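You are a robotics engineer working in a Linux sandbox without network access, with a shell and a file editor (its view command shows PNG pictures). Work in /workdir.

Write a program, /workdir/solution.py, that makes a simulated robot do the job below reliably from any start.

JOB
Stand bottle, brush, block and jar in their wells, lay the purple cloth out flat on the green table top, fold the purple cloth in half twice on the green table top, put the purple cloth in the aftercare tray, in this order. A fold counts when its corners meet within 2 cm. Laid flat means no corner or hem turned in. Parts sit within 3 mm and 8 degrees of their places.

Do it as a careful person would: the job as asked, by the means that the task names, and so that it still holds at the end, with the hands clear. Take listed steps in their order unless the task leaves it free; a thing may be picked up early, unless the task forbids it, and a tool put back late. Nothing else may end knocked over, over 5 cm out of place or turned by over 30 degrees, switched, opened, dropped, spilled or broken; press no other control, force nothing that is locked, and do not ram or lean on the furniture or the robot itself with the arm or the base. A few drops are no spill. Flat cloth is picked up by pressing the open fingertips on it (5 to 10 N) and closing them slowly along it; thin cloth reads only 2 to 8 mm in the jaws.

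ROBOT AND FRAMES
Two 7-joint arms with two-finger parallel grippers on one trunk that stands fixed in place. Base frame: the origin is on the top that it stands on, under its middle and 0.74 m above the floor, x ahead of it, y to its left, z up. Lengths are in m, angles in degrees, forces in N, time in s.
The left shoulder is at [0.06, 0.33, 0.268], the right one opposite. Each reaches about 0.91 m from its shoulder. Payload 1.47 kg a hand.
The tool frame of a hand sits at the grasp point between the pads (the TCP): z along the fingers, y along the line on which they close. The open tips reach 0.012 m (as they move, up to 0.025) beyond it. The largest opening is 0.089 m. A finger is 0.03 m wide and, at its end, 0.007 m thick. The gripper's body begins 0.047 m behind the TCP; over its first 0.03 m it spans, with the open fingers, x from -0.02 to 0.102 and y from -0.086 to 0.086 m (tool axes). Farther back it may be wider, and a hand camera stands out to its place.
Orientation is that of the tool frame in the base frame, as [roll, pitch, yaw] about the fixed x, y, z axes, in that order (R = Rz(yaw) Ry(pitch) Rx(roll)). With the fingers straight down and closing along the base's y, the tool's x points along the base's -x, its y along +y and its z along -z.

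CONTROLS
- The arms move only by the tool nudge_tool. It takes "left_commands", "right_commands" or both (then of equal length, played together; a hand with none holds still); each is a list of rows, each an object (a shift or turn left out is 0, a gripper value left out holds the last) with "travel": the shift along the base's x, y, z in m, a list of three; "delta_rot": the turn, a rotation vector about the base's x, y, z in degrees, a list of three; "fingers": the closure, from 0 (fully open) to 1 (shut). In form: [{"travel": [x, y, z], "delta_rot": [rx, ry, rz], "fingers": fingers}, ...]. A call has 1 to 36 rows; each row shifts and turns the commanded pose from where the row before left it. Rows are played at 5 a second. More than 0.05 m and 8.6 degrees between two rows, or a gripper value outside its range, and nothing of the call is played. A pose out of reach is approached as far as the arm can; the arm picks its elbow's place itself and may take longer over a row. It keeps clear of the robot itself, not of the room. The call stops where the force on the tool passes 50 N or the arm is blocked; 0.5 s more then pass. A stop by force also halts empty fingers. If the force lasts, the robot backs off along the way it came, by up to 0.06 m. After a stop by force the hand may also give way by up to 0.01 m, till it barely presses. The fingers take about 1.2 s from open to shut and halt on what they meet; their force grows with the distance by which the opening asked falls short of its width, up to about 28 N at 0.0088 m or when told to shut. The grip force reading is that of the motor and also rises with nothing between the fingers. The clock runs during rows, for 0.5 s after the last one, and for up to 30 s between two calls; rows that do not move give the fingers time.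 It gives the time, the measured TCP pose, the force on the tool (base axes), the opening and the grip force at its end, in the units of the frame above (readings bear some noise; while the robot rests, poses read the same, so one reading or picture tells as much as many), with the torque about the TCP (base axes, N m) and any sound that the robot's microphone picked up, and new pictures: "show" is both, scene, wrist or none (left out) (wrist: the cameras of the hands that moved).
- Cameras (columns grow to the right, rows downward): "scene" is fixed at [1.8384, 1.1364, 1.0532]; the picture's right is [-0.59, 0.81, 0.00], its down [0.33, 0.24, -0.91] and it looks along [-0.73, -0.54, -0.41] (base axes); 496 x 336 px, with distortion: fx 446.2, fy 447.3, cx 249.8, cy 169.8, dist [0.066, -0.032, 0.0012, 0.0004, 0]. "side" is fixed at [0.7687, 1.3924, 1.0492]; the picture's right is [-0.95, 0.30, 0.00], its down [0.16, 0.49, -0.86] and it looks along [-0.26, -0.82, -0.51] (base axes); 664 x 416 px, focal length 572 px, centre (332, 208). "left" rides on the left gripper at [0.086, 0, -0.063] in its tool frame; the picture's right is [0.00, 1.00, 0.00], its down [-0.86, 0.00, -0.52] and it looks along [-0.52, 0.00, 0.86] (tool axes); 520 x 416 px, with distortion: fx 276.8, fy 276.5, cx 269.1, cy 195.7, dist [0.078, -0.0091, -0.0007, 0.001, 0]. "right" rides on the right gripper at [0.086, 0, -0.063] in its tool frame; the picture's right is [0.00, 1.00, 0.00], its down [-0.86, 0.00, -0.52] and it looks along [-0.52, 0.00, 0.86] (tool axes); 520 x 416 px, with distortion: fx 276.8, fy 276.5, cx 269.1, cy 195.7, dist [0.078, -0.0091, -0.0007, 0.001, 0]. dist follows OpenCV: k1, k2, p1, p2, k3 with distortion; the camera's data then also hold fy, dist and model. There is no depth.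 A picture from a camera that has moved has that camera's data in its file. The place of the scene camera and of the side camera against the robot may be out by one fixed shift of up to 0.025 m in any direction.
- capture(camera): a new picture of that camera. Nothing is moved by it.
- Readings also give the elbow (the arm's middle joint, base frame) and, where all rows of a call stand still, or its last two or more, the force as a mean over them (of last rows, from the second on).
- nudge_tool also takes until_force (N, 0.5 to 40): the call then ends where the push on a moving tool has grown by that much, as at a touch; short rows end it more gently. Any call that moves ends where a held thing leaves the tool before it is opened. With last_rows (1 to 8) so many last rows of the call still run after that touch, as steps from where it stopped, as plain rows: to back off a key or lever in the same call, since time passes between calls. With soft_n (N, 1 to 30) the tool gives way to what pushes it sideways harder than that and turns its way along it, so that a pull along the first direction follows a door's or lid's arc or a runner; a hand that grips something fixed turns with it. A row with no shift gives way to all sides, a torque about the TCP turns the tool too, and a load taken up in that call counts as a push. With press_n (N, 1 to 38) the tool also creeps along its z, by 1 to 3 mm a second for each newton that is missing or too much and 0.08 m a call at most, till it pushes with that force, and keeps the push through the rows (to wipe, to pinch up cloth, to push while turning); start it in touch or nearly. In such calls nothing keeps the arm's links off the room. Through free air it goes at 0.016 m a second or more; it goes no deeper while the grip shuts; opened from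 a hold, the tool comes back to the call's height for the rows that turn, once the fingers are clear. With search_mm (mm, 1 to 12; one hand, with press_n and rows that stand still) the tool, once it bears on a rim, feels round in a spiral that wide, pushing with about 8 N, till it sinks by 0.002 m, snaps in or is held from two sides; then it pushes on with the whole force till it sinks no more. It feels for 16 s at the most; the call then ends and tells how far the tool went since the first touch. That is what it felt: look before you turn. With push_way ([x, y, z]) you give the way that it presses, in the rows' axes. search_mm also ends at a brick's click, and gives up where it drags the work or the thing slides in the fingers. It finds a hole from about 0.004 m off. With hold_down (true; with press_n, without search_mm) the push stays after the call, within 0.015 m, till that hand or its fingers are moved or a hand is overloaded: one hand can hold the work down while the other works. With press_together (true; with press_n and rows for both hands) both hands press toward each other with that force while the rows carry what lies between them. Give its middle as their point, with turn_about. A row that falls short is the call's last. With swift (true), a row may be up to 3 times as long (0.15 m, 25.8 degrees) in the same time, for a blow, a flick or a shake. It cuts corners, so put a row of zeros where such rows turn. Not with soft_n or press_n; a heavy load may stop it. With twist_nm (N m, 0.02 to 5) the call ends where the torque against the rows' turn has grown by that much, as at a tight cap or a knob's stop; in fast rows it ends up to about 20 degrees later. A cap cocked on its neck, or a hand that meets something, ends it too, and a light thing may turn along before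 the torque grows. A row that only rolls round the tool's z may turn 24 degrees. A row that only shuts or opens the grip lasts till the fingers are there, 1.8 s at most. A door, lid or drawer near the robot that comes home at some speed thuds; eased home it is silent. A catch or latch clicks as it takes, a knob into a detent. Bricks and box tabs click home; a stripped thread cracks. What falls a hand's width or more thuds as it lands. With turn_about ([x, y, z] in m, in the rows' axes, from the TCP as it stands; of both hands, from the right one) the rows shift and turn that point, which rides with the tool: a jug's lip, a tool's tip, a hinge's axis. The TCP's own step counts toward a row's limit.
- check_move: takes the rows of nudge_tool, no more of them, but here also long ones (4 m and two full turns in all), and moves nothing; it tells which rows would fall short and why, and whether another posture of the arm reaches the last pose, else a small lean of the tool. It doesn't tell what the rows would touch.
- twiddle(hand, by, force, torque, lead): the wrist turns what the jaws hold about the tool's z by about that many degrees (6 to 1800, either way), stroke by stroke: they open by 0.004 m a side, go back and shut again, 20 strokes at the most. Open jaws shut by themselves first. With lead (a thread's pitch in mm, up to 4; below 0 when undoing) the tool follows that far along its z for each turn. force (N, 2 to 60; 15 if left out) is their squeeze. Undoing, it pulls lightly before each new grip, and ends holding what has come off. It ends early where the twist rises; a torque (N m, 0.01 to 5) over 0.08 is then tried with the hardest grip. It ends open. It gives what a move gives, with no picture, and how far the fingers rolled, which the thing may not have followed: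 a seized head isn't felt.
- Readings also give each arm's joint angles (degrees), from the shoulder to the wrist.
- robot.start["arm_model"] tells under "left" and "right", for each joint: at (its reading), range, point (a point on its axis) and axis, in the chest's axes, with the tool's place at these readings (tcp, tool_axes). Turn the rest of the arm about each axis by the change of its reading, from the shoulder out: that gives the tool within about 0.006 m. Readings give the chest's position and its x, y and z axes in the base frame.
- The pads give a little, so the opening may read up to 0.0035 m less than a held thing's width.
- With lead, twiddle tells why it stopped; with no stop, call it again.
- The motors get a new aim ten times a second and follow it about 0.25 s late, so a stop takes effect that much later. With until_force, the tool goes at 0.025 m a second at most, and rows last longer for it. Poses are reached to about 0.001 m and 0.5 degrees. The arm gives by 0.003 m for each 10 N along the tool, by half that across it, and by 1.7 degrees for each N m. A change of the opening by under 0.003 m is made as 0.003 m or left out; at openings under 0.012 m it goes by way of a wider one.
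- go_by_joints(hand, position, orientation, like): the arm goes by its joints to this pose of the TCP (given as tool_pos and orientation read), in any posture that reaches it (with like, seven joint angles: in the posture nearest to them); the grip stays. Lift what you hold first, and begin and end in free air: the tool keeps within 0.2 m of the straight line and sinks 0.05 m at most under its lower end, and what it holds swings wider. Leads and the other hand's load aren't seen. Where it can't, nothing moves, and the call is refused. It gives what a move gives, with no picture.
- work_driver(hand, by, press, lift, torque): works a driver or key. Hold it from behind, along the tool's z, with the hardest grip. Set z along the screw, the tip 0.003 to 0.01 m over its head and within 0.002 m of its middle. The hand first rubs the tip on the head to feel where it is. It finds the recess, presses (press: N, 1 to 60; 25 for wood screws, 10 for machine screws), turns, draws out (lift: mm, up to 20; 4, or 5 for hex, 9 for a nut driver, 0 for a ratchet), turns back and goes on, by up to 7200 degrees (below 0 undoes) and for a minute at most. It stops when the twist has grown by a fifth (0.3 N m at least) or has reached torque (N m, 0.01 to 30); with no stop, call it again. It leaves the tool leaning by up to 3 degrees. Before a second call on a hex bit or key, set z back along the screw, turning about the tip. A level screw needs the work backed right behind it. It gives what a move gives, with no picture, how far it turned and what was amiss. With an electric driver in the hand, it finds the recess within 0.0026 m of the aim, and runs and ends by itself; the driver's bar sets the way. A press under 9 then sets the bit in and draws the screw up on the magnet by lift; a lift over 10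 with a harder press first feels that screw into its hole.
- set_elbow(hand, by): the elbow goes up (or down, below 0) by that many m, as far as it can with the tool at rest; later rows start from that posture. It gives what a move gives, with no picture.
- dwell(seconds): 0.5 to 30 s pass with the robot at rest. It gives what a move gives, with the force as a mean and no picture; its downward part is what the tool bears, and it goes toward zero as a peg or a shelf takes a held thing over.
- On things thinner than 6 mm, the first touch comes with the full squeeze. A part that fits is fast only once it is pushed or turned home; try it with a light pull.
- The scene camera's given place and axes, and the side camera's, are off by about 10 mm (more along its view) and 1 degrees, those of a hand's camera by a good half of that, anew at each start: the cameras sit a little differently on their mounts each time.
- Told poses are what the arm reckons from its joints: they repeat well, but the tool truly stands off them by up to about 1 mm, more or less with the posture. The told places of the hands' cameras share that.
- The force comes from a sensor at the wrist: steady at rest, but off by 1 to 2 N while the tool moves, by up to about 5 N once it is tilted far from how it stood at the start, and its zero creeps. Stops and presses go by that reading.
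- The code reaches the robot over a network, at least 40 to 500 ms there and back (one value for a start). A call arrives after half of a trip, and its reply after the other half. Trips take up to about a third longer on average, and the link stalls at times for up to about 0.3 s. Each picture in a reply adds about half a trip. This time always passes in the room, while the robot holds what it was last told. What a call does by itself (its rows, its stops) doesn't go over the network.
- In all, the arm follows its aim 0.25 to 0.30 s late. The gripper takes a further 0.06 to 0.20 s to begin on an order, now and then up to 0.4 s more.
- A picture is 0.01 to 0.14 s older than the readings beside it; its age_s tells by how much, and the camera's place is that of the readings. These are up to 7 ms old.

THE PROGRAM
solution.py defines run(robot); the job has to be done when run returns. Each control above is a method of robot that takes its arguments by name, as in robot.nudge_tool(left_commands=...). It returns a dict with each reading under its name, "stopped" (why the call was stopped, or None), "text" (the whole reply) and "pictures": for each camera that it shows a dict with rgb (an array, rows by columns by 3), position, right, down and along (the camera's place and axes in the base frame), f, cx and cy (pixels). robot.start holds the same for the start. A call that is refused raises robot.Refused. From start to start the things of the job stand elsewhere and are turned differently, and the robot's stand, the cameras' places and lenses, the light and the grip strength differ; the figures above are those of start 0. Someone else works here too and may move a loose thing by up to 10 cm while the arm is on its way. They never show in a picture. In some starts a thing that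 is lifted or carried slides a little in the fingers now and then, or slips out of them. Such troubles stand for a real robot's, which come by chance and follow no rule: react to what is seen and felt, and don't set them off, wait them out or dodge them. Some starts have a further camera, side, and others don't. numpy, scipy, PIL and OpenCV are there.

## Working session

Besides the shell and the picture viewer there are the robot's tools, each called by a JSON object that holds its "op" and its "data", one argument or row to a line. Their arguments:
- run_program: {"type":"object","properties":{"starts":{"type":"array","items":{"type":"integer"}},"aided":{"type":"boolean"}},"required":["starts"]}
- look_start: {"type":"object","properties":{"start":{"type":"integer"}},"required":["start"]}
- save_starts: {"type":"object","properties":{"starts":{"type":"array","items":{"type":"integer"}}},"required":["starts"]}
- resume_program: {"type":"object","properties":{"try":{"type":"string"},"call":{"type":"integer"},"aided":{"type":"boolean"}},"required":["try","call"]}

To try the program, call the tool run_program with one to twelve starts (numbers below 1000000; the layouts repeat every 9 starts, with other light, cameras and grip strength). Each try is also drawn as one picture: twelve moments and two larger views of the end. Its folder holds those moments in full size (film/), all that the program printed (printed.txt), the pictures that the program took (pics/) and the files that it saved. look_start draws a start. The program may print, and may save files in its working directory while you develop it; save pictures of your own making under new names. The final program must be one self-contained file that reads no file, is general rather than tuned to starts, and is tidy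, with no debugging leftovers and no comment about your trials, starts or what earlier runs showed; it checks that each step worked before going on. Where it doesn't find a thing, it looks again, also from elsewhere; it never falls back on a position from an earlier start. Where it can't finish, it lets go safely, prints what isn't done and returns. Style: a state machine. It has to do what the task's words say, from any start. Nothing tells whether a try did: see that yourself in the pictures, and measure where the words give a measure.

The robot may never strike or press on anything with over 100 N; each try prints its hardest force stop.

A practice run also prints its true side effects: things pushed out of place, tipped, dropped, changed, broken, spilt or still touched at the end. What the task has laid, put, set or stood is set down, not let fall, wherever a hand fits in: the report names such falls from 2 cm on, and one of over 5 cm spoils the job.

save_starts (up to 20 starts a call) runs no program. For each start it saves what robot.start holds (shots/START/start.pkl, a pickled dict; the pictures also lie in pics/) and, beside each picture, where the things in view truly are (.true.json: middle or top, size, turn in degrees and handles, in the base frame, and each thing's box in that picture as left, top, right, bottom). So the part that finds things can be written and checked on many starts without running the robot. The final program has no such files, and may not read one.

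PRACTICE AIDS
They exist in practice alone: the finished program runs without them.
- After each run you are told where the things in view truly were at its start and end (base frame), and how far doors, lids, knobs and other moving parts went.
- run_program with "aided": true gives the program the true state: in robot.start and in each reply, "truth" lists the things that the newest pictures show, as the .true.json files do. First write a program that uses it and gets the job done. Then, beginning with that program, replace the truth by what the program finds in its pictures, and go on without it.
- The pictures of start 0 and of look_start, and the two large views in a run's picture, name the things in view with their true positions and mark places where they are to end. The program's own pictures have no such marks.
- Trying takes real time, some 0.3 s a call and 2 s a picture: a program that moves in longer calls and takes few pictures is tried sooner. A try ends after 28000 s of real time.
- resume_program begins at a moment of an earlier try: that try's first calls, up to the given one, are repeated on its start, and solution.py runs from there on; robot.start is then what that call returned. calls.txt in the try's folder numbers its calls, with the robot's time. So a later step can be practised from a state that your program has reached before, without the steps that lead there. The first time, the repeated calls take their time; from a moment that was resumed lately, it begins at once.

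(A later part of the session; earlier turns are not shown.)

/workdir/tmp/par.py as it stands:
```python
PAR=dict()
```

```bash
cd /workdir && cat src/c_rig.py
```

```text
# ---------------------------------------------------------------- driving the robot

class Rig:
    """The robot with its commanded poses, and moves that are checked before they are made."""

    SAFE_MARGIN = 0.02
    HIGH = 0.17

    def __init__(self, robot):
        self.robot = robot
        self.reading = robot.start
        chest = Pose(np.array(robot.start["chest position"], float),
                     np.array(robot.start["chest axes"], float).T)
        self.arms = {h: Arm(robot.start["arm_model"][h], chest) for h in HANDS}
        self.aim = {h: self.pose(h) for h in HANDS}
        self.pressed = dict.fromkeys(HANDS, False)
        self.asked = dict.fromkeys(HANDS, MAX_OPENING)
        self.chance = np.random.default_rng(0)
        self.cameras = {h: Camera(robot.start["pictures"][h], self.pose(h)) for h in HANDS}

    def pose(self, hand):
        axes = Rotation.from_euler("xyz", self.reading[hand + "_orientation"], degrees=True)
        return Pose(np.array(self.reading[hand + "_tool_pos"], float), axes.as_matrix())

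    def joints(self, hand):
        return np.array([self.reading[hand + "_joint angles"]], float)

    def opening(self, hand):
        return float(self.reading[hand + "_grip_width"])

    def holds(self, hand):
        return self.opening(hand) > self.asked[hand] + 0.001

    def force(self, hand):
        return np.array(self.reading[hand + "_force"], float)

    def other_balls(self, hand):
        other = HANDS[1 - HANDS.index(hand)]
        return self.arms[other].balls(self.joints(other))[0]

    def look(self, hand):
        picture = self.robot.capture(camera=hand)["pictures"][hand]
        return View(picture, self.cameras[hand], self.pose(hand), self.opening(hand))

    def play(self, rows, **options):
        """Play rows, given for each hand; return why the robot stopped early, if it did."""
        length = max(map(len, rows.values()))
        for first in range(0, length, 36):
            chunk = {h: (r + [{}] * length)[first:min(first + 36, length)] for h, r in rows.items()}
            self.reading = self.robot.nudge_tool(
                **{h + "_commands": r for h, r in chunk.items()}, **options)
            for hand, played in chunk.items():
                aim = self.aim[hand]
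                for row in played:
                    aim = Pose(aim.p + row.get("travel", 0), turn(row.get("delta_rot", 0 * UP), 1) @ aim.R)
                    if "fingers" in row:
                        self.asked[hand] = (1 - row["fingers"]) * MAX_OPENING
                now = self.pose(hand)
                astray = np.linalg.norm(aim.p - now.p) > 0.008 or np.linalg.norm(aim.turn_to(now)) > 3
                pressing = bool(self.reading["stopped"]) or "press_n" in options
                self.aim[hand] = now if pressing or astray or self.pressed[hand] else aim
                self.pressed[hand] = pressing
            if self.reading["stopped"]:
                return self.reading["stopped"]
        return None

    def rows(self, paths, speed):
        """Rows that take the hands through their waypoints in step, easing in and out."""
        paths = {h: [self.aim[h]] + list(path) for h, path in paths.items()}
        legs = len(next(iter(paths.values()))) - 1
        rows = {h: [] for h in paths}
        for leg in range(legs):
            shifts = {h: path[leg + 1].p - path[leg].p for h, path in paths.items()}
            turns = {h: path[leg].turn_to(path[leg + 1]) for h, path in paths.items()}
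            size = max(max(np.linalg.norm(shifts[h]) / (speed / 5), np.linalg.norm(turns[h]) / 8)
                       for h in paths)
            shares = [1.0] * max(1, int(np.ceil(size)))
            if size > 1 and leg == 0:
                shares = [0.4] + shares
            if size > 1 and leg == legs - 1:
                shares = shares + [0.4]
            for share in np.array(shares) / sum(shares):
                for h in paths:
                    rows[h].append({"travel": (shifts[h] * share).tolist(),
                                    "delta_rot": (turns[h] * share).tolist()})
        return rows

    def move(self, paths, speed=0.2, openings=None, rest=0, **options):
        """Move along waypoints; a stop that was not asked for is Trouble."""
        rows = self.rows(paths, speed)
        for hand, opening in (openings or {}).items():
            rows[hand][0]["fingers"] = closure(opening)
        stop = self.play({h: r + [{}] * rest for h, r in rows.items()}, **options)
        if stop and "until_force" not in options:
            raise Trouble(stop)
        if not stop and any(np.linalg.norm(self.pose(h).p - path[-1].p) > 0.012 for h, path in paths.items()):
            raise Trouble("the arm fell short")
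        return stop

    def grip(self, openings, steps=1, rest=2, **options):
        """Bring the fingers to these openings, in even steps."""
        rows = {h: [{"fingers": closure(w)} for w in np.linspace(self.opening(h), goal, steps + 1)[1:]]
                + [{}] * rest for h, goal in openings.items()}
        return self.play(rows, **options)

    def margin_along(self, hand, q, poses):
        """For each starting posture, the arm's least margin along the poses."""
        arm = self.arms[hand]
        path, held = arm.follow(q, sample_path(poses))
        return np.where(held, arm.margin(path, self.other_balls(hand)).min(1), -1.0)

    def best_posture(self, hand, poses):
        """The posture at the first pose from which the others are best followed, and its margin."""
        arm, now = self.arms[hand], self.joints(hand)
        continued, held = arm.follow(now, sample_path([self.aim[hand], poses[0]]))
        q = np.vstack([continued[held, -1], arm.postures(poses[0])])
        if not len(q):
            return None, -1.0
        margins = self.margin_along(hand, q, poses)
        merit = np.minimum(margins, 1.5 * self.SAFE_MARGIN) - 2e-5 * np.linalg.norm(q - now, axis=1)
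        merit[:held.sum()] += 0.01 * (margins[:held.sum()] > 0.015)
        return q[merit.argmax()], float(margins[merit.argmax()])

    def best_pair(self, paths):
        """Postures at the paths' starts that let both arms follow them in step, and their margin."""
        counts = np.max([[len(sample_path([a, b])) for a, b in zip(p, p[1:])] for p in paths.values()], 0)
        choices = {}
        for hand, poses in paths.items():
            arm, now = self.arms[hand], self.joints(hand)
            continued, held = arm.follow(now, sample_path([self.aim[hand], poses[0]]))
            q = np.vstack([continued[held, -1], arm.postures(poses[0])])
            if not len(q):
                return None, -1.0
            steps = [a.toward(b, (k + 1) / n) for a, b, n in zip(poses, poses[1:], counts) for k in range(n)]
            path, held = arm.follow(q, steps)
            margins = np.where(held, arm.margin(path).min(1), -1.0)
            effort = 2e-5 * np.linalg.norm(q - now, axis=1)
            order = np.argsort(effort - np.minimum(margins, 1.5 * self.SAFE_MARGIN))[:12]
            choices[hand] = [(q[i], margins[i], effort[i], arm.balls(path[i])) for i in order]
        rated = []
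        for left, right in itertools.product(choices["left"], choices["right"]):
            apart = np.linalg.norm(left[3][:, :, None] - right[3][:, None], axis=-1)
            margin = min(left[1], right[1], (apart - Arm.RADII[:, None] - Arm.RADII).min())
            merit = min(margin, 1.5 * self.SAFE_MARGIN) - left[2] - right[2]
            rated.append((merit, {"left": left[0], "right": right[0]}, margin))
        return max(rated, key=rating)[1:]

    def travel(self, hand, goal, then=(), opening=None, obstacles=(), posture=None, strict=False):
        """Take an empty hand through free air to a pose from which `then` can be followed.

        `posture` is the one to change to if the present one won't do; with `strict`, no other will.
        """
        start = self.aim[hand]
        width = max(self.opening(hand), opening or 0)
        high = [start.raised(max(0, self.HIGH - start.p[2])), goal.raised(max(0, self.HIGH - goal.p[2]))]
        openings = None if opening is None else {hand: opening}
        if posture is None:
            posture, margin = self.best_posture(hand, [high[1], goal, *then])
        else:
            margin = self.margin_along(hand, posture[None], [high[1], goal, *then])[0]
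        if margin < 0:
            raise Trouble(f"the {hand} arm has no clear posture there")
        here = self.arms[hand].margin(self.joints(hand), self.other_balls(hand))[0]
        needed = min(self.SAFE_MARGIN, margin - 0.003, here - 0.003)
        room = min(0.015, hand_clearance([start, goal], width, obstacles) - 0.002)
        halfway = high[0].toward(high[1], 0.5)
        other_way = Pose(halfway.p, turn(UP, 180) @ halfway.R)
        for route in ([goal], high + [goal], [high[0], other_way, high[1], goal]):
            reached = self.arms[hand].follow(self.joints(hand), sample_path([start, *route]))[0][0, -1]
            if strict and np.abs(reached - posture).max() > 8:
                continue
            if (hand_clearance(sample_path([start, *route]), width, obstacles) > room
                    and self.margin_along(hand, self.joints(hand), [start, *route, *then])[0] > needed):
                return self.move({hand: route}, openings=openings, rest=1)
        self.rise(hand)
        self.swing(hand, high[1], posture)
        return self.move({hand: [goal]}, openings=openings, rest=1)

    def rise(self, hand):
        """Lift the hand above everything on the table, as far as the arm keeps clear."""
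        start, now = self.aim[hand], self.joints(hand)
        needed = min(0.003, self.margin_along(hand, now, [start, start])[0] - 0.002)
        for height in np.arange(self.HIGH - start.p[2], 0.005, -0.02):
            if self.margin_along(hand, now, [start, start.raised(height)])[0] > needed:
                return self.move({hand: [start.raised(height)]}, 0.12)
        return None

    def let_go(self):
        """Lower what the hands hold till it rests, open them, and lift them clear."""
        holding = [hand for hand in HANDS if self.holds(hand)]
        if holding:
            depth = max(0.0, min(self.aim[hand].p[2] for hand in holding) - TIP)
            self.play(self.rows({hand: [self.aim[hand].raised(-depth)] for hand in holding}, 0.025), until_force=3)
            self.grip({hand: self.opening(hand) + 0.016 for hand in holding}, steps=3)
        for hand in HANDS:
            self.rise(hand)

    def bring_both(self, choices, opening, obstacles):
        """Take both hands to the start of the first pair of paths that suits the arms, and return it."""
        best = (0.008, None, None)
        for paths in choices:
            if all(hand_clearance(sample_path(path), opening, obstacles) > 0.001 for path in paths.values()):
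                postures, margin = self.best_pair(paths)
                best = max(best, (margin, paths, postures), key=rating)
                if margin > self.SAFE_MARGIN:
                    break
        margin, paths, postures = best
        print('pair', margin, postures)
        if paths is None:
            raise Trouble("the arms cannot take this together")
        for hand in ("right", "left"):
            self.travel(hand, paths[hand][0], (), opening, obstacles, postures[hand], strict=True)
        return paths

    def press(self, hands, force):
        """Set the fingertips down, one hand after the other, till they push with about that force."""
        unloaded = {hand: self.force(hand) for hand in hands}
        for hand in hands:
            if not self.move({hand: [self.aim[hand].raised(-0.04)]}, 0.025, until_force=0.7 * force):
                raise Trouble("there is nothing under the fingers")
        for _ in range(8):
            self.play({hand: [{}] * 3 for hand in hands}, press_n=force, push_way=[0, 0, -1])
            if all((self.force(hand) - unloaded[hand])[2] > 0.65 * force for hand in hands):
                break

    def slide(self, goals, force=5):
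        """Press the fingertips on the cloth, slide it along the table with them, and lift off."""
        self.press(list(goals), force)
        level = {hand: [Pose(at_height(goal.p, self.aim[hand].p[2]), goal.R)] for hand, goal in goals.items()}
        self.move(level, 0.04, rest=1, press_n=force, push_way=[0, 0, -1])
        self.move({hand: [self.aim[hand].raised(0.05)] for hand in goals}, 0.08)

    def pinch(self, hands, drift=None, force=7):
        """Press the open fingertips on the cloth and shut them along it, while the hands drift."""
        self.press(hands, force)
        self.stroke(hands, 0.0, drift, 8, press_n=force, push_way=[0, 0, -1])
        self.move({hand: [self.aim[hand].raised(0.006)] for hand in hands}, 0.05)
        print('pinched', [self.opening(hand) for hand in hands])
        if min(map(self.opening, hands)) < 0.001:
            raise Trouble("the fingers have not caught the cloth")

    def scoop(self, come, shut):
        """Rise with one finger under cloth that overhangs the table, and shut the other one down on it."""
        self.move({hand: path[1:2] for hand, path in come.items()}, openings=dict.fromkeys(come, MAX_OPENING), rest=3)
        self.move({hand: path[2:4] for hand, path in come.items()}, 0.05, rest=1)
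        self.move({hand: path[4:] for hand, path in come.items()}, 0.03, rest=1)
        rows = self.rows(shut, 0.1)
        for played in rows.values():
            for row, opening in zip(played, np.linspace(MAX_OPENING, 0, len(played) + 1)[1:]):
                row["fingers"] = closure(opening)
        self.play({hand: played + [{}] * 2 for hand, played in rows.items()})
        print('scooped', [self.opening(hand) for hand in come])
        if not all(map(self.holds, come)):
            self.stroke(come, MAX_OPENING, np.array([1.0, 0, 0]), 6)
            raise Trouble("the fingers have not caught the cloth's end")

    def carry(self, paths, speed=0.1):
        """Move with cloth in the hands.  If one of them loses it, go on, so that the other sets it down."""
        for _ in HANDS:
            try:
                return self.move(paths, speed, rest=2)
            except Trouble:
                if min(map(self.opening, paths)) > 0.001:
                    raise
                misses = np.sum([[np.linalg.norm(pose.p - self.aim[hand].p) for pose in path]
                                 for hand, path in paths.items()], 0)
                paths = {hand: path[misses.argmin():] for hand, path in paths.items()}
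        return self.move(paths, speed, rest=2)

    def stroke(self, hands, opening, drift, steps, **options):
        """Open or shut by steps; with a drift, a unit vector, one finger of each hand stands still."""
        rows = {}
        for hand in hands:
            start = self.opening(hand)
            shift = 1e-5 * UP if drift is None else drift * abs(opening - start) / 2 / steps
            rows[hand] = [{"fingers": closure(w), "travel": shift.tolist()}
                          for w in np.linspace(start, opening, steps + 1)[1:]] + [{}]
        self.play(rows, **options)

    def look_at(self, hand, point, height, yaws=(180, 150, 210, 120, 240, 90, 270), tilts=(20, 5),
                obstacles=()):
        """Look down on a point, from the first of the yaws that the arm can take with ease."""
        poses = [self.cameras[hand].over(point, height, yaw, tilt) for yaw in yaws for tilt in tilts]
        poses = [pose for pose in poses if hand_clearance([pose], MAX_OPENING, obstacles) > 0.02]
        now = self.joints(hand)
        for pose in poses:
            if self.margin_along(hand, now, [self.aim[hand].raised(0.01), pose])[0] > self.SAFE_MARGIN:
                break
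        else:
            pose = max(poses, key=lambda p: min(self.best_posture(hand, [p, p])[1], self.SAFE_MARGIN))
        self.travel(hand, pose, opening=MAX_OPENING, obstacles=obstacles)
        if self.opening(hand) < MAX_OPENING - 0.002:
            self.grip({hand: MAX_OPENING})
        return self.look(hand)

    def swing(self, hand, goal, posture):
        """Change posture by the joints, along a route that keeps clear of everything."""
        arm = self.arms[hand]
        for attempt in range(5):
            now = self.joints(hand)[0]
            route = arm.route(now, posture, self.other_balls(hand), self.chance, attempt == 0)
            try:
                for q in [hop for a, b in zip([now, *route], route) for hop in arm.hops(a, b)][:-1]:
                    p, R = arm.forward(q[None])[:2]
                    self.by_joints(hand, Pose(p[0], R[0]), q)
                if route:
                    return self.by_joints(hand, goal, posture)
            except self.robot.Refused:
                continue
        raise Trouble(f"the {hand} arm cannot change its posture")

    def by_joints(self, hand, goal, posture):
        angles = Rotation.from_matrix(goal.R).as_euler("xyz", degrees=True)
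        self.reading = self.robot.go_by_joints(
            hand=hand, position=goal.p.tolist(), orientation=angles.tolist(), like=posture.tolist())
        self.aim[hand] = self.pose(hand)
        if self.reading["stopped"]:
            raise Trouble(self.reading["stopped"])


def closure(opening):
    return float(np.clip(1 - opening / MAX_OPENING, 0, 1))
```

```bash
cd /workdir && cat src/h_cloth.py src/i_fold.py src/l_scene.py
```

```text
# ---------------------------------------------------------------- the cloth's outline

CLOTH_SIDE = 0.277
BLUR = 0.004  # what the rounding of its corners in a picture takes off a side


@dataclass(frozen=True, eq=False)
class Patch:
    """The cloth as one picture shows it: its outline on the table, counterclockwise, 2 mm a point."""
    outline: np.ndarray
    whole: bool

    @staticmethod
    def seen_in(view, z=0.002):
        purple = cv2.morphologyEx((view.labels == PURPLE).astype(np.uint8), cv2.MORPH_OPEN, np.ones((3, 3)))
        mask = cv2.dilate(purple, np.ones((5, 5))) & (view.tint[..., 1] > 0.22)
        mask = cv2.resize(cv2.GaussianBlur(mask * 255.0, (0, 0), 0.7), None, fx=2, fy=2) > 110
        contours = cv2.findContours(mask.astype(np.uint8), cv2.RETR_EXTERNAL, cv2.CHAIN_APPROX_NONE)[0]
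        for contour in sorted(contours, key=cv2.contourArea, reverse=True)[:3]:
            pixels = contour[:, 0] / 2 - 0.25
            ring = view.on_plane(np.vstack([pixels, pixels[:1]]), z) * (1, 1, 0)
            area = cv2.contourArea(ring[:, :2].astype(np.float32), oriented=True)
            if abs(area) > 0.003 and over_table(ring).mean() > 0.3:
                ring = ndimage.gaussian_filter1d(ring[::int(np.sign(area))], 1.5, axis=0, mode="wrap")
                run = np.r_[0, np.cumsum(np.linalg.norm(np.diff(ring, axis=0), axis=1))]
                outline = np.stack([np.interp(np.arange(0, run[-1], 0.002), run, axis) for axis in ring.T], 1)
                near = pixels[:, None] + block_points((-4, 4), (-4, 4), (0,))[:, :2]
                return Patch(outline, not (view.label_at(near) == HIDDEN).any())
        return None

    @property
    def area(self):
        return cv2.contourArea(self.outline[:, :2].astype(np.float32))

    @property
    def middle(self):
        return (self.outline.min(0) + self.outline.max(0)) / 2

    @property
    def angle(self):
        return wrap(cv2.minAreaRect(self.outline[:, :2].astype(np.float32))[2], 90)

    @property
    def near_side(self):
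        """The middle of the near side of the tightest rectangle round it, facing the far one."""
        R = turn(UP, self.angle)
        low, high = (self.outline @ R).min(0), (self.outline @ R).max(0)
        return Pose(R @ (low[0], (low[1] + high[1]) / 2, 0), R)

    @property
    def far_side(self):
        """The middle of its far side, with the axes of near_side."""
        near = self.near_side
        local = near.local(self.outline)
        middle = local[(np.abs(local[:, 1]) < 0.03) & (local[:, 0] > local[:, 0].mean())]
        return near @ Pose(np.array([np.median(middle[:, 0]), 0, 0]), np.eye(3))

    @property
    def corners(self):
        """The outermost points toward the near right, far right, far left and near left."""
        diagonals = np.array([heading(self.angle + k) for k in (-135, -45, 45, 135)])
        return self.outline[(self.outline @ diagonals.T).argmax(0)]

    @property
    def sides(self):
        """The lengths of the right, far, left and near side."""
        return np.linalg.norm(np.roll(self.corners, -1, 0) - self.corners, axis=1)

    def covers(self, points):
        """How far inside the outline each point lies."""
        ring = self.outline[:, :2].astype(np.float32)
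        return np.array([cv2.pointPolygonTest(ring, (float(x), float(y)), True) for x, y, _ in points])

    def is_rectangle(self, length, width, tolerance):
        """Whether it is an even rectangle of that length along x and that width, with all its corners."""
        corners = self.corners
        diagonals = np.linalg.norm(corners[:2] - corners[2:], axis=1)
        quad = cv2.contourArea(corners[:, :2].astype(np.float32))
        length, width = length - BLUR, width - BLUR
        return (np.abs(self.sides - (length, width, length, width)).max() < tolerance
                and np.abs(diagonals - np.hypot(length, width)).max() < 1.3 * tolerance
                and abs(self.area - quad) < tolerance * (length + width) / 2)

    def hems(self, facing):
        """Pairs of corners with a whole side of the cloth between them, the likeliest first.

        A side is likelier the cleaner it is, and the more it looks along `facing`.
        Going from the first corner to the second, the cloth lies on the right.
        """
        ring = self.outline
        back, ahead = unit(np.roll(ring, 10, 0) - ring), unit(np.roll(ring, -10, 0) - ring)
        sharp = np.sum(back * ahead, 1) - 2 * (np.cross(ahead, back)[:, 2] < 0)
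        tips = np.flatnonzero((sharp == ndimage.maximum_filter1d(sharp, 17, mode="wrap")) & (sharp > -0.65))
        found = []
        for i, j in itertools.permutations(tips, 2):
            edge = np.roll(ring, -i, 0)[:(j - i) % len(ring) + 1]
            length, inward = np.linalg.norm(ring[j] - ring[i]), np.cross(UP, unit(ring[j] - ring[i]))
            flaw = (abs(length - CLOTH_SIDE) + 0.5 * np.abs((edge - ring[i]) @ inward).max()
                    + 0.015 * (abs(sharp[i]) + abs(sharp[j])) + 0.008 * (1 + inward @ facing))
            if flaw < 0.09 and 0.17 < length < CLOTH_SIDE + 0.015:
                found.append((flaw, ring[j], ring[i]))
        print('hems', [(round(f, 3), a[:2].round(3).tolist(), b[:2].round(3).tolist()) for f, a, b in sorted(found, key=rating)[:3]])
        return [ends for _, *ends in sorted(found, key=rating)]


class TableEdge:
    """The table's far edge, along the y axis of its pose."""

    @staticmethod
    def outline(view, pose):
        return Portion(TableEdge.Top, low=(-0.001, -0.2, -1), high=(1, 0.2, 1)).outline(view, pose)

    class Top:
        @staticmethod
        def outline(view, pose):
            return visible_samples(view, pose, rectangle(0.05, 0.21, 0)[[0, 1, 3, 2]] - (0.05, 0, 0), (1, 1, 1), PURPLE)


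# ---------------------------------------------------------------- ways of the hands with the cloth

HEM_PINCH = 0.036
FOLD_SKEW = 1.6  # lets the lower layer reach farther, by what the outside of the second fold takes up


def tips_at(point, R):
    """The pose that puts the shut fingertips at the point."""
    return Pose(np.asarray(point, float) - TIP * R[:, 2], R)


def bar_paths(bars, first, yaws):
    """Each hand's poses at the ends of a bar, given as rows of (middle, bearing, roll, length).

    The hand `first` has the end from which the bearing runs; the roll points the fingers to its right.
    """
    second = HANDS[1 - HANDS.index(first)]
    return {hand: [tips_at(middle + end * length / 2 * heading(angle),
                           turn(heading(angle), -roll) @ hand_axes(angle + yaw))
                   for middle, angle, roll, length in bars]
            for hand, end, yaw in zip((first, second), (-1, 1), yaws)}


def ways_to_hold(bars, firsts=("left",)):
    """The paths for a bar, with each hand's camera facing either way along it."""
    return (bar_paths(bars, first, yaws) for first in firsts for yaws in ((180, 180), (0, 180), (180, 0), (0, 0)))


def flat_spot(obstacles, edge):
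    """Where the cloth can be swept out with the most room at its sides, and that room."""
    half = CLOTH_SIDE / 2
    border = block_points(np.linspace(-half - 0.05, half, 34), (-half, half), (0.005,))
    best = (-np.inf, None, 0.0)
    for y, yaw in itertools.product(np.arange(-0.22, -0.03, 0.003), range(-12, 13, 2)):
        reach = half * (np.cos(np.radians(yaw)) + abs(np.sin(np.radians(yaw))))
        spot = Pose(np.array([edge - 0.018 - reach, y, 0]), turn(UP, yaw))
        room = min(box.distance(spot.apply(border)).min() for box in obstacles)
        merit = min(room, 0.035) - 0.0007 * abs(yaw) - 0.05 * abs(y + 0.13)
        best = max(best, (merit, spot, room), key=rating)
    return best[1:]


def laying_bars(a, b, inset, spot):
    """From a pinch at the ends of the hem a-b, up till the cloth hangs free, and out over the table's edge."""
    inward = np.cross(unit(b - a), UP)
    middle, span = (a + b) / 2 + (inset + HEM_PINCH / 2) * inward, np.linalg.norm(b - a) - 0.018 - inset
    end = bearing(spot.R[:, 0]) - 90
    twist = wrap(bearing(b - a) - end)
    twist = twist if abs(twist) < 115 else wrap(twist + 180)
    pinch = [(middle + z * UP, end + twist, 0, span) for z in (0.15, 0.012)]
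    lift = [(middle + 0.02 * inward + 0.05 * UP, end + twist, 0),
            (0.7 * spot.apply((0, 0, 0.2)) + 0.3 * at_height(middle, 0.2), end + 0.75 * twist, 0),
            (spot.apply((-0.02, 0, 0.28)), end + 0.2 * twist, 15)]
    sweep = [(-0.09, 0.28, 28), (-0.168, 0.248, 35), (-0.11, 0.225, 31), (-0.045, 0.205, 24), (0.045, 0.15, 12),
             (0.122, 0.085, 0), (0.168, 0.042, 0), (0.186, 0.012, 0)]
    return pinch + [(*bar, span - 0.004) for bar in lift + [(spot.apply((u, 0, z)), end, roll) for u, z, roll in sweep]]


def pulling_bars(cloth, spot):
    """From fingertips on the near hem of a cloth that overhangs the far edge, back to the spot."""
    near, across = cloth.near_side, np.linspace(-1, 1, 59) * (CLOTH_SIDE / 2 - 0.022)
    for depth in np.arange(0.014, 0.15, 0.01):
        covered = across[cloth.covers(near.apply(block_points((depth,), across, (0,)))) > 0.007]
        if len(covered) and np.ptp(covered) > 0.15:
            middle, span = np.array([depth, (covered[0] + covered[-1]) / 2, 0]), np.ptp(covered)
            return ([(near.apply(middle + z * UP), bearing(near.R[:, 0]) - 90, 0, span) for z in (0.15, 0.012, 0.001)]
                    + [(spot.apply(middle + (-CLOTH_SIDE / 2, 0, 0.001)), bearing(spot.R[:, 0]) - 90, 0, span + 0.002)])
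    return None


def halving_bars(near, far, crease):
    """From a pinch at both ends of the cloth's middle line, up, and out toward the left to the crease's place."""
    middle, span = (near + far) / 2, np.linalg.norm(far - near) - 0.022
    start = bearing(far - near) + FOLD_SKEW
    lift = [(middle + z * UP, start, 0, span) for z in (0.15, 0.012, 0.15)]
    sweep = [(-0.215, 0.145, 12), (-0.21, 0.128, 18), (-0.15, 0.106, 24), (-0.075, 0.062, 25),
             (-0.012, 0.016, 25), (0, 0.005, 25)]
    return lift + [(crease + (0, y, z), 0, roll, span) for y, z, roll in sweep]


SCOOP_ROLL = 32
STRIP_OVERHANG, PACKET_OVERHANG = 0.014, 0.010


def shift_to_edge(cloth, length, edge, overhang):
    """Where to press on the folded cloth and where to slide that place, unless its end overhangs as it should."""
    far = cloth.far_side
    if abs(far.p[0] - edge - overhang) < 0.0065 and abs(cloth.angle) < 5:
        return None
    goal = Pose(np.array([edge + overhang, far.p[1], 0]), np.eye(3))
    back = Pose(np.array([-0.036 if goal.p[0] > far.p[0] else 0.04 - length, 0, 0]), np.eye(3))
    return far @ back, goal @ back


def scoop_pose(point, axes, roll, opening):
    """The pose, rolled from those axes toward the table, that puts the far fingertip's inner edge at the point."""
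    R = turn((0, 1, 0), roll) @ axes
    outward = R[:, 1] * np.sign(R[0, 1])
    return Pose(point - (tip_reach(opening) + 0.0015) * R[:, 2] - opening / 2 * outward, R)


def scoop_at(brink, axes, depth):
    """Poses that bring one finger up under cloth that overhangs the table's edge, and those in which they shut."""
    way = [(0.03, 0.17), (0.03, 0.02), (0.03, -0.031), (0.007, -0.031), (0.003, -0.004), (-0.001, 0.007), (-0.005, 0.009)]
    come = [scoop_pose(brink + (x, 0, z), axes, SCOOP_ROLL - 14 * (z > 0.1), MAX_OPENING) for x, z in way]
    shut = [scoop_pose(brink + (-0.005 - (depth - 0.005) * share ** 2, 0, 0.009), axes, SCOOP_ROLL,
                       MAX_OPENING + share * (0.003 - MAX_OPENING)) for share in np.linspace(0, 1, 9)[1:]]
    return come, shut


def page_turn(hand, far, near, edge):
    """Poses that scoop up the hem at `far`, turn it over onto `near`, and come away; the hands lean apart."""
    axes, brink = hand_axes(270 if hand == "left" else 90, -13), np.array([edge, far[1], 0])
    held = brink + (-0.013, 0, 0.009)
    laid = near + (far[0] - edge + 0.021, 0, 0.017)
    arc = [scoop_pose(held + share * (laid - held) + z * UP, axes, SCOOP_ROLL - (SCOOP_ROLL + 5) * min(1, 1.4 * share), 0.003)
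           for share, z in ((0.15, 0.035), (0.35, 0.072), (0.55, 0.083), (0.79, 0.074), (0.9, 0.045), (0.968, 0.018), (1, 0))]
    away = [arc[-1].shifted((x, 0, z)) for x, z in ((-0.024, 0), (-0.024, 0.04), (0.06, 0.11))]
    return *scoop_at(brink, axes, 0.013), arc, away


def stowing_way(crease, edge, tray):
    """Poses that scoop up the packet by its crease, swing it round to face the tray, and draw it over the rim."""
    def crease_at(point, angle, roll):
        return tips_at(point, turn(heading(angle + 90), roll) @ hand_axes(angle + 90))

    def compartment(y, z):
        return tray.apply((Tray.compartment_x + 0.005, y, z))

    brink, end = np.array([edge, crease[1], 0]), bearing(tray.R[:, 0]) - 90
    middle = crease - (0.07, 0, 0)
    pivot = [crease_at(middle + share ** 2 * (compartment(0.24, 0) - middle) + 0.05 * heading(share * end)
                       + (0.03 * np.sin(np.pi * share), 0, 0.02), share * end, SCOOP_ROLL * (1 - share / 2))
             for share in (0.25, 0.5, 0.75, 1)]
    over = [crease_at(compartment(y, z), end, roll)
            for y, z, roll in ((0.13, 0.045, 16), (0.03, 0.05, 10), (-0.03, 0.035, 2), (crease[0] - edge - 0.062, 0.018, 0))]
    return *scoop_at(brink, hand_axes(90), 0.008), pivot + over, [over[-1].raised(0.1)]
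# ---------------------------------------------------------------- what stands where

class Scene:
    """Where the trays and the parts were last seen."""

    def __init__(self):
        self.tray = self.board = None
        self.edge = TABLE_X[1]
        self.loose = {}
        self.seated = set()

    def parts(self):
        return {**self.loose, **{part: part.seat(self.tray) for part in self.seated}}

    def obstacles(self, but=None):
        boxes = (Tray.boxes(self.tray) if self.tray else []) + ([Box(self.board, WoodenTray.size)] if self.board else [])
        return boxes + [part.box(pose) for part, pose in self.parts().items() if part is not but]

    def in_compartment(self, points, play):
        return np.abs(self.tray.local(points)[:, :2] - (Tray.compartment_x, 0)).max() < 0.092 + play

    def clear_of_parts(self, views, but=None, also=()):
        bodies = [pose.apply(part.corners) for part, pose in self.parts().items() if part is not but]
        return [view.without(bodies + list(also)) for view in views]

    def of_held(self, view, part):
        """The view as it shows a part in the hand: only parts that stand before it hide it."""
        def away(pose):
            return np.linalg.norm((pose.p - view.pose.p)[:2])

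        return view.between_fingers().without([pose.apply(other.corners) for other, pose in self.parts().items()
                                               if other is not part and away(pose) < away(view.tool)])

    def update_tray(self, views, also=()):
        """Refit the aftercare tray, or find it anew; say whether it was seen."""
        fit = fit_outline(self.clear_of_parts(views, also=also), Tray, self.tray, reaches=(10, 6, 3, 2))
        if not (fit.support > 0.6 and fit.count > 50):
            pose, match = Tray.search(views)
            fit = match > 0.5 and fit_outline(views, Tray, pose, reaches=(12, 8, 5, 3, 2))
            if not (fit and fit.support > 0.6 and fit.count > 120):
                return False
        self.tray = fit.pose
        return True

    def update_board(self, views):
        pose, match = WoodenTray.search(views)
        fit = match > 0.7 and fit_outline(views, WoodenTray, pose, reaches=(10, 6, 3, 2))
        if fit and fit.support > 0.75 and fit.count > 80:
            self.board = fit.pose

    def update_edge(self, views):
        fit = fit_outline(views, TableEdge, Pose(np.array([self.edge, -0.13, 0]), np.eye(3)),
                          (0.01, 0, 0, 0, 0, 0), (16, 8, 4, 2))
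        print('edge', fit.support, fit.count, fit.pose.p[0])
        if fit.support > 0.7 and fit.count > 25:
            self.edge = fit.pose.p[0]

    def sits_in_well(self, views, part):
        """Whether the views show the part standing on the floor of its well."""
        seat, proud = part.seat(self.tray), Tray.insert_top
        fit = fit_outline(views, Portion(part, low=(-1, -1, proud)), seat, (0.002, 0.002, 0.003, 0, 0, 2), (4, 3, 2))
        match = part.skin.above(proud).match(views, seat.p[None], seat.R[None], unseen=0.5)[0]
        print('sits', part.name, round(fit.support, 2), round(match, 2), (fit.pose.p - seat.p).round(4))
        convincing = min(match, fit.support) > 0.4 and (part in self.seated or match + fit.support > 1.3)
        return convincing and (np.abs(fit.pose.p - seat.p) < (0.005, 0.005, 0.011)).all()

    def find_part(self, views, part):
        """Look for a loose part where it was, standing, lying and leaning; note and return its pose."""
        others = [pose.apply(other.corners) for other, pose in self.parts().items() if other is not part]
        views = [view.without(others + [self.board.apply(WoodenTray.body)]) for view in views]

        def over(low, high, half):
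            return lambda p: (np.abs(self.tray.local(p)[:, :2] - ((low + high) / 2, 0)) < ((high - low) / 2, half)).all(1)

        floors = ((0.0, lambda p: over_table(p) & ~over(-0.115, 0.115, 0.085)(p)),
                  (Tray.floor, over(-0.065, 0.13, 0.1)), (Tray.insert_top, over(-0.145, -0.045, 0.11)))
        best = max(part.rated(views, self.loose.get(part), -0.1), part.search(views, *floors[0]), key=rating)
        if best[0] < 1.5:
            found = [part.search(views, *floor) for floor in floors[1:]]
            found += [part.search(views, *floor, lying=True) for floor in floors]
            best = max(best, *found, key=rating)
        if best[0] < 1.65 and len(views) > 1 and not (best[0] > 1.4 and stands(best[1])):
            merit, pose = part.search_leaning(views)
            if pose and min(box.distance(pose.apply(part.corners)).min() for box in self.obstacles(part)) < 0.01:
                best = max(best, (merit, pose), key=rating)
        print('found', part.name, best[0], best[1] and (part.middle(best[1]), best[1].R[:, 2]))
        if best[1]:
            self.loose[part] = best[1]
        return best[1]

    def update_wells(self, views):
        self.seated = {part for part in PARTS if self.sits_in_well(views, part)}
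        self.loose = {}

    def find_parts(self, views):
        """Find the loose parts, those of unique colour first; return the ones not seen."""
        self.loose = {}
        bottle, brush, block, jar = PARTS
        return [part for part in (bottle, block, jar, brush)
                if part not in self.seated and not self.find_part(views, part)]

    def well_in_view(self, view, part, held):
        """The part's seat, by the edges round its well, where the camera's errors are the held part's."""
        middle = np.array([Tray.wells_x, part.well_y, Tray.insert_top])
        views = self.clear_of_parts([view], also=[held.apply(part.corners)])
        near = Portion(Tray, middle - (0.04, 0.05, 0.01), middle + (0.04, 0.05, 0.002))
        fit = fit_outline(views, near, self.tray, (0.001, 0.001, 0, 0, 0, 0), (3, 2))
        print('well', round(fit.support, 2), fit.count, fit.pose.p - self.tray.p)
        return part.seat(fit.pose if fit.support > 0.6 else self.tray)


def pose_in_hand(view, part, expected):
    """The held part's pose in the tool frame, free to have slid or turned between the pads."""
    level = hand_axes(bearing(view.tool.R[:, 1]) - 90)
    fits = [fit_outline([view], part, view.tool @ expected,
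                        (0.003, 0.0005, 0.006, 0, 4, 0), reaches, level)
            for reaches in ((6, 4, 2), (30, 20, 12, 7, 4, 2))]
    print('in hand', [round(fit.support, 2) for fit in fits])
    best = fits[1] if fits[1].support > fits[0].support + 0.1 else fits[0]
    return view.tool.inverse() @ best.pose if best.support > 0.62 else expected


def foot_in_view(view, part, expected):
    """The held part's pose, shifted sideways till its foot lies on the picture's edges."""
    fit = fit_outline([view], Portion(part, high=(1, 1, 0.02)), expected,
                      (0.0015, 0.0015, 0, 0, 0, 0), (6, 4, 2))
    print('foot', round(fit.support, 2), fit.count, fit.pose.p - expected.p)
    return fit.pose if fit.support > 0.6 else expected
```

```bash
cd /workdir && cat dev/j.sh dev/build.py; ls dev; cat dev/split.py; cat dev/log*.py 2>/dev/null | head -150
```

```text
#!/bin/bash
cd /workdir; echo "PAR=dict($1)" > tmp/par.py; shift; python3 dev/build.py tmp/par.py dev/log.py dev/truth.py dev/trace.py "$@"; python3 -c "import ast;ast.parse(open('solution.py').read())"
import sys,glob
s=''.join(open(f).read() for f in sorted(glob.glob('/workdir/src/*.py')))
for f in sys.argv[1:]: s+='\n\n'+open(f).read()
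open('/workdir/solution.py','w').write(s.rstrip()+'\n')
b.sh
base0.py
build.py
c.sh
cam0.py
cl.py
clothlib.py
data.py
drop.py
evalp.py
f2.py
fm.py
g.sh
geo.py
j.sh
kin0.py
last.sh
log.py
mont.py
multi.sh
off.py
pk.py
prep.py
sheet.py
split.py
sub.py
sum.py
t_c1.py
t_c2.py
t_c3.py
t_c4.py
t_c5.py
t_c6.py
t_c7.py
t_d1.py
t_d2.py
t_d3.py
t_d4.py
t_e1.py
t_e2.py
t_f1.py
t_f2.py
t_f3.py
t_f4.py
t_f5.py
t_f6.py
t_g1.py
t_g2.py
t_h1.py
t_k1.py
t_l1.py
t_l2.py
t_p1.py
t_parts.py
t_s1.py
t_w1.py
trace.py
truth.py
zoom.py
def snap(rig,name,hand='right'):
    rig.robot.capture(camera=hand);c=rig.robot.truth and tr_get(rig.robot.truth,'purple cloth')
    if c:
        C=np.array(c['own_corners']);D=np.linalg.norm(C[:,None]-C,axis=-1)
        log('> TRUE cloth',name,(C*1000).round().astype(int).tolist(),(D[np.triu_indices(4,1)]*1000).round().astype(int).tolist(),round(rig.opening(hand),4))
_carry=Rig.carry
def carry(self,paths,speed=0.1):
    if self.robot.tag not in PAR.get('split',()): return _carry(self,paths,speed)
    snap(self,'before')
    for k in range(len(paths['right'])):
        _carry(self,{h:p[k:k+1] for h,p in paths.items()},speed);snap(self,'leg%d'%k)
        if 'left' in paths: self.robot.capture(camera='left')
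Rig.carry=carry
import pickle,time,sys
LOG=open('log.txt','w')
def log(*a):
    LOG.write(" ".join(map(str,a))+"\n");LOG.flush()
class Logged:
    def __init__(s,robot):
        s._r=robot;s.start=dict(robot.start);s.Refused=robot.Refused;s.truth=robot.start.get('truth');s.n=0;s.last=robot.start;s.tag=''
        if 'arm_model' not in s.start or 'left' not in s.start['pictures'] or 'right' not in s.start['pictures']:
            s.start['pictures']={h:robot.capture(camera=h)['pictures'][h] for h in HANDS}
            s.start['arm_model']=pickle.load(open('/workdir/shots/0/start.pkl','rb'))['arm_model']
    def __getattr__(s,name):
        def call(**k):
            s.n+=1
            try: r=getattr(s._r,name)(**k)
            except s.Refused as e:
                log('  REFUSED',name,e,{a:np.round(b,3).tolist() for a,b in k.items() if a in('position','like')}); raise
            s.truth=r.get('truth') or s.truth
            if 'time_s' in r: s.last=r
            if name=='capture':
                pickle.dump(dict(pic=r['pictures'][k['camera']],cam=k['camera'],truth=s.truth,last={a:b for a,b in s.last.items() if a not in('pictures','text')},tag=s.tag,n=s.n),open('v%03d_%s.pkl'%(s.n,k['camera']),'wb'))
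                log('  #%d capture'%s.n,k['camera'],s.tag)
            elif name=='check_move': log('  check',r['text'][:300])
            else:
                hs=[k['hand']] if 'hand' in k else [h for h in HANDS if h+'_commands' in k]
                o={a:b for a,b in k.items() if a not in('left_commands','right_commands','position','orientation','hand','like')}
                log('  #%d %.0fs %s'%(s.n,r['time_s'],name[:5]),o or '',*['%s p%s F%s w%.4f q%s'%(h[0],r[h+'_tool_pos'],r[h+'_force'],r[h+'_grip_width'],[round(x) for x in r[h+'_joint angles']]) for h in hs],('STOP '+r['stopped'].split(';')[0]) if r['stopped'] else '',r['text'].split('time_s')[0].strip() if not r['stopped'] else '',*[l for l in r['text'].split('\n') if 'sound' in l or 'heard' in l])
            return r
        return call
```

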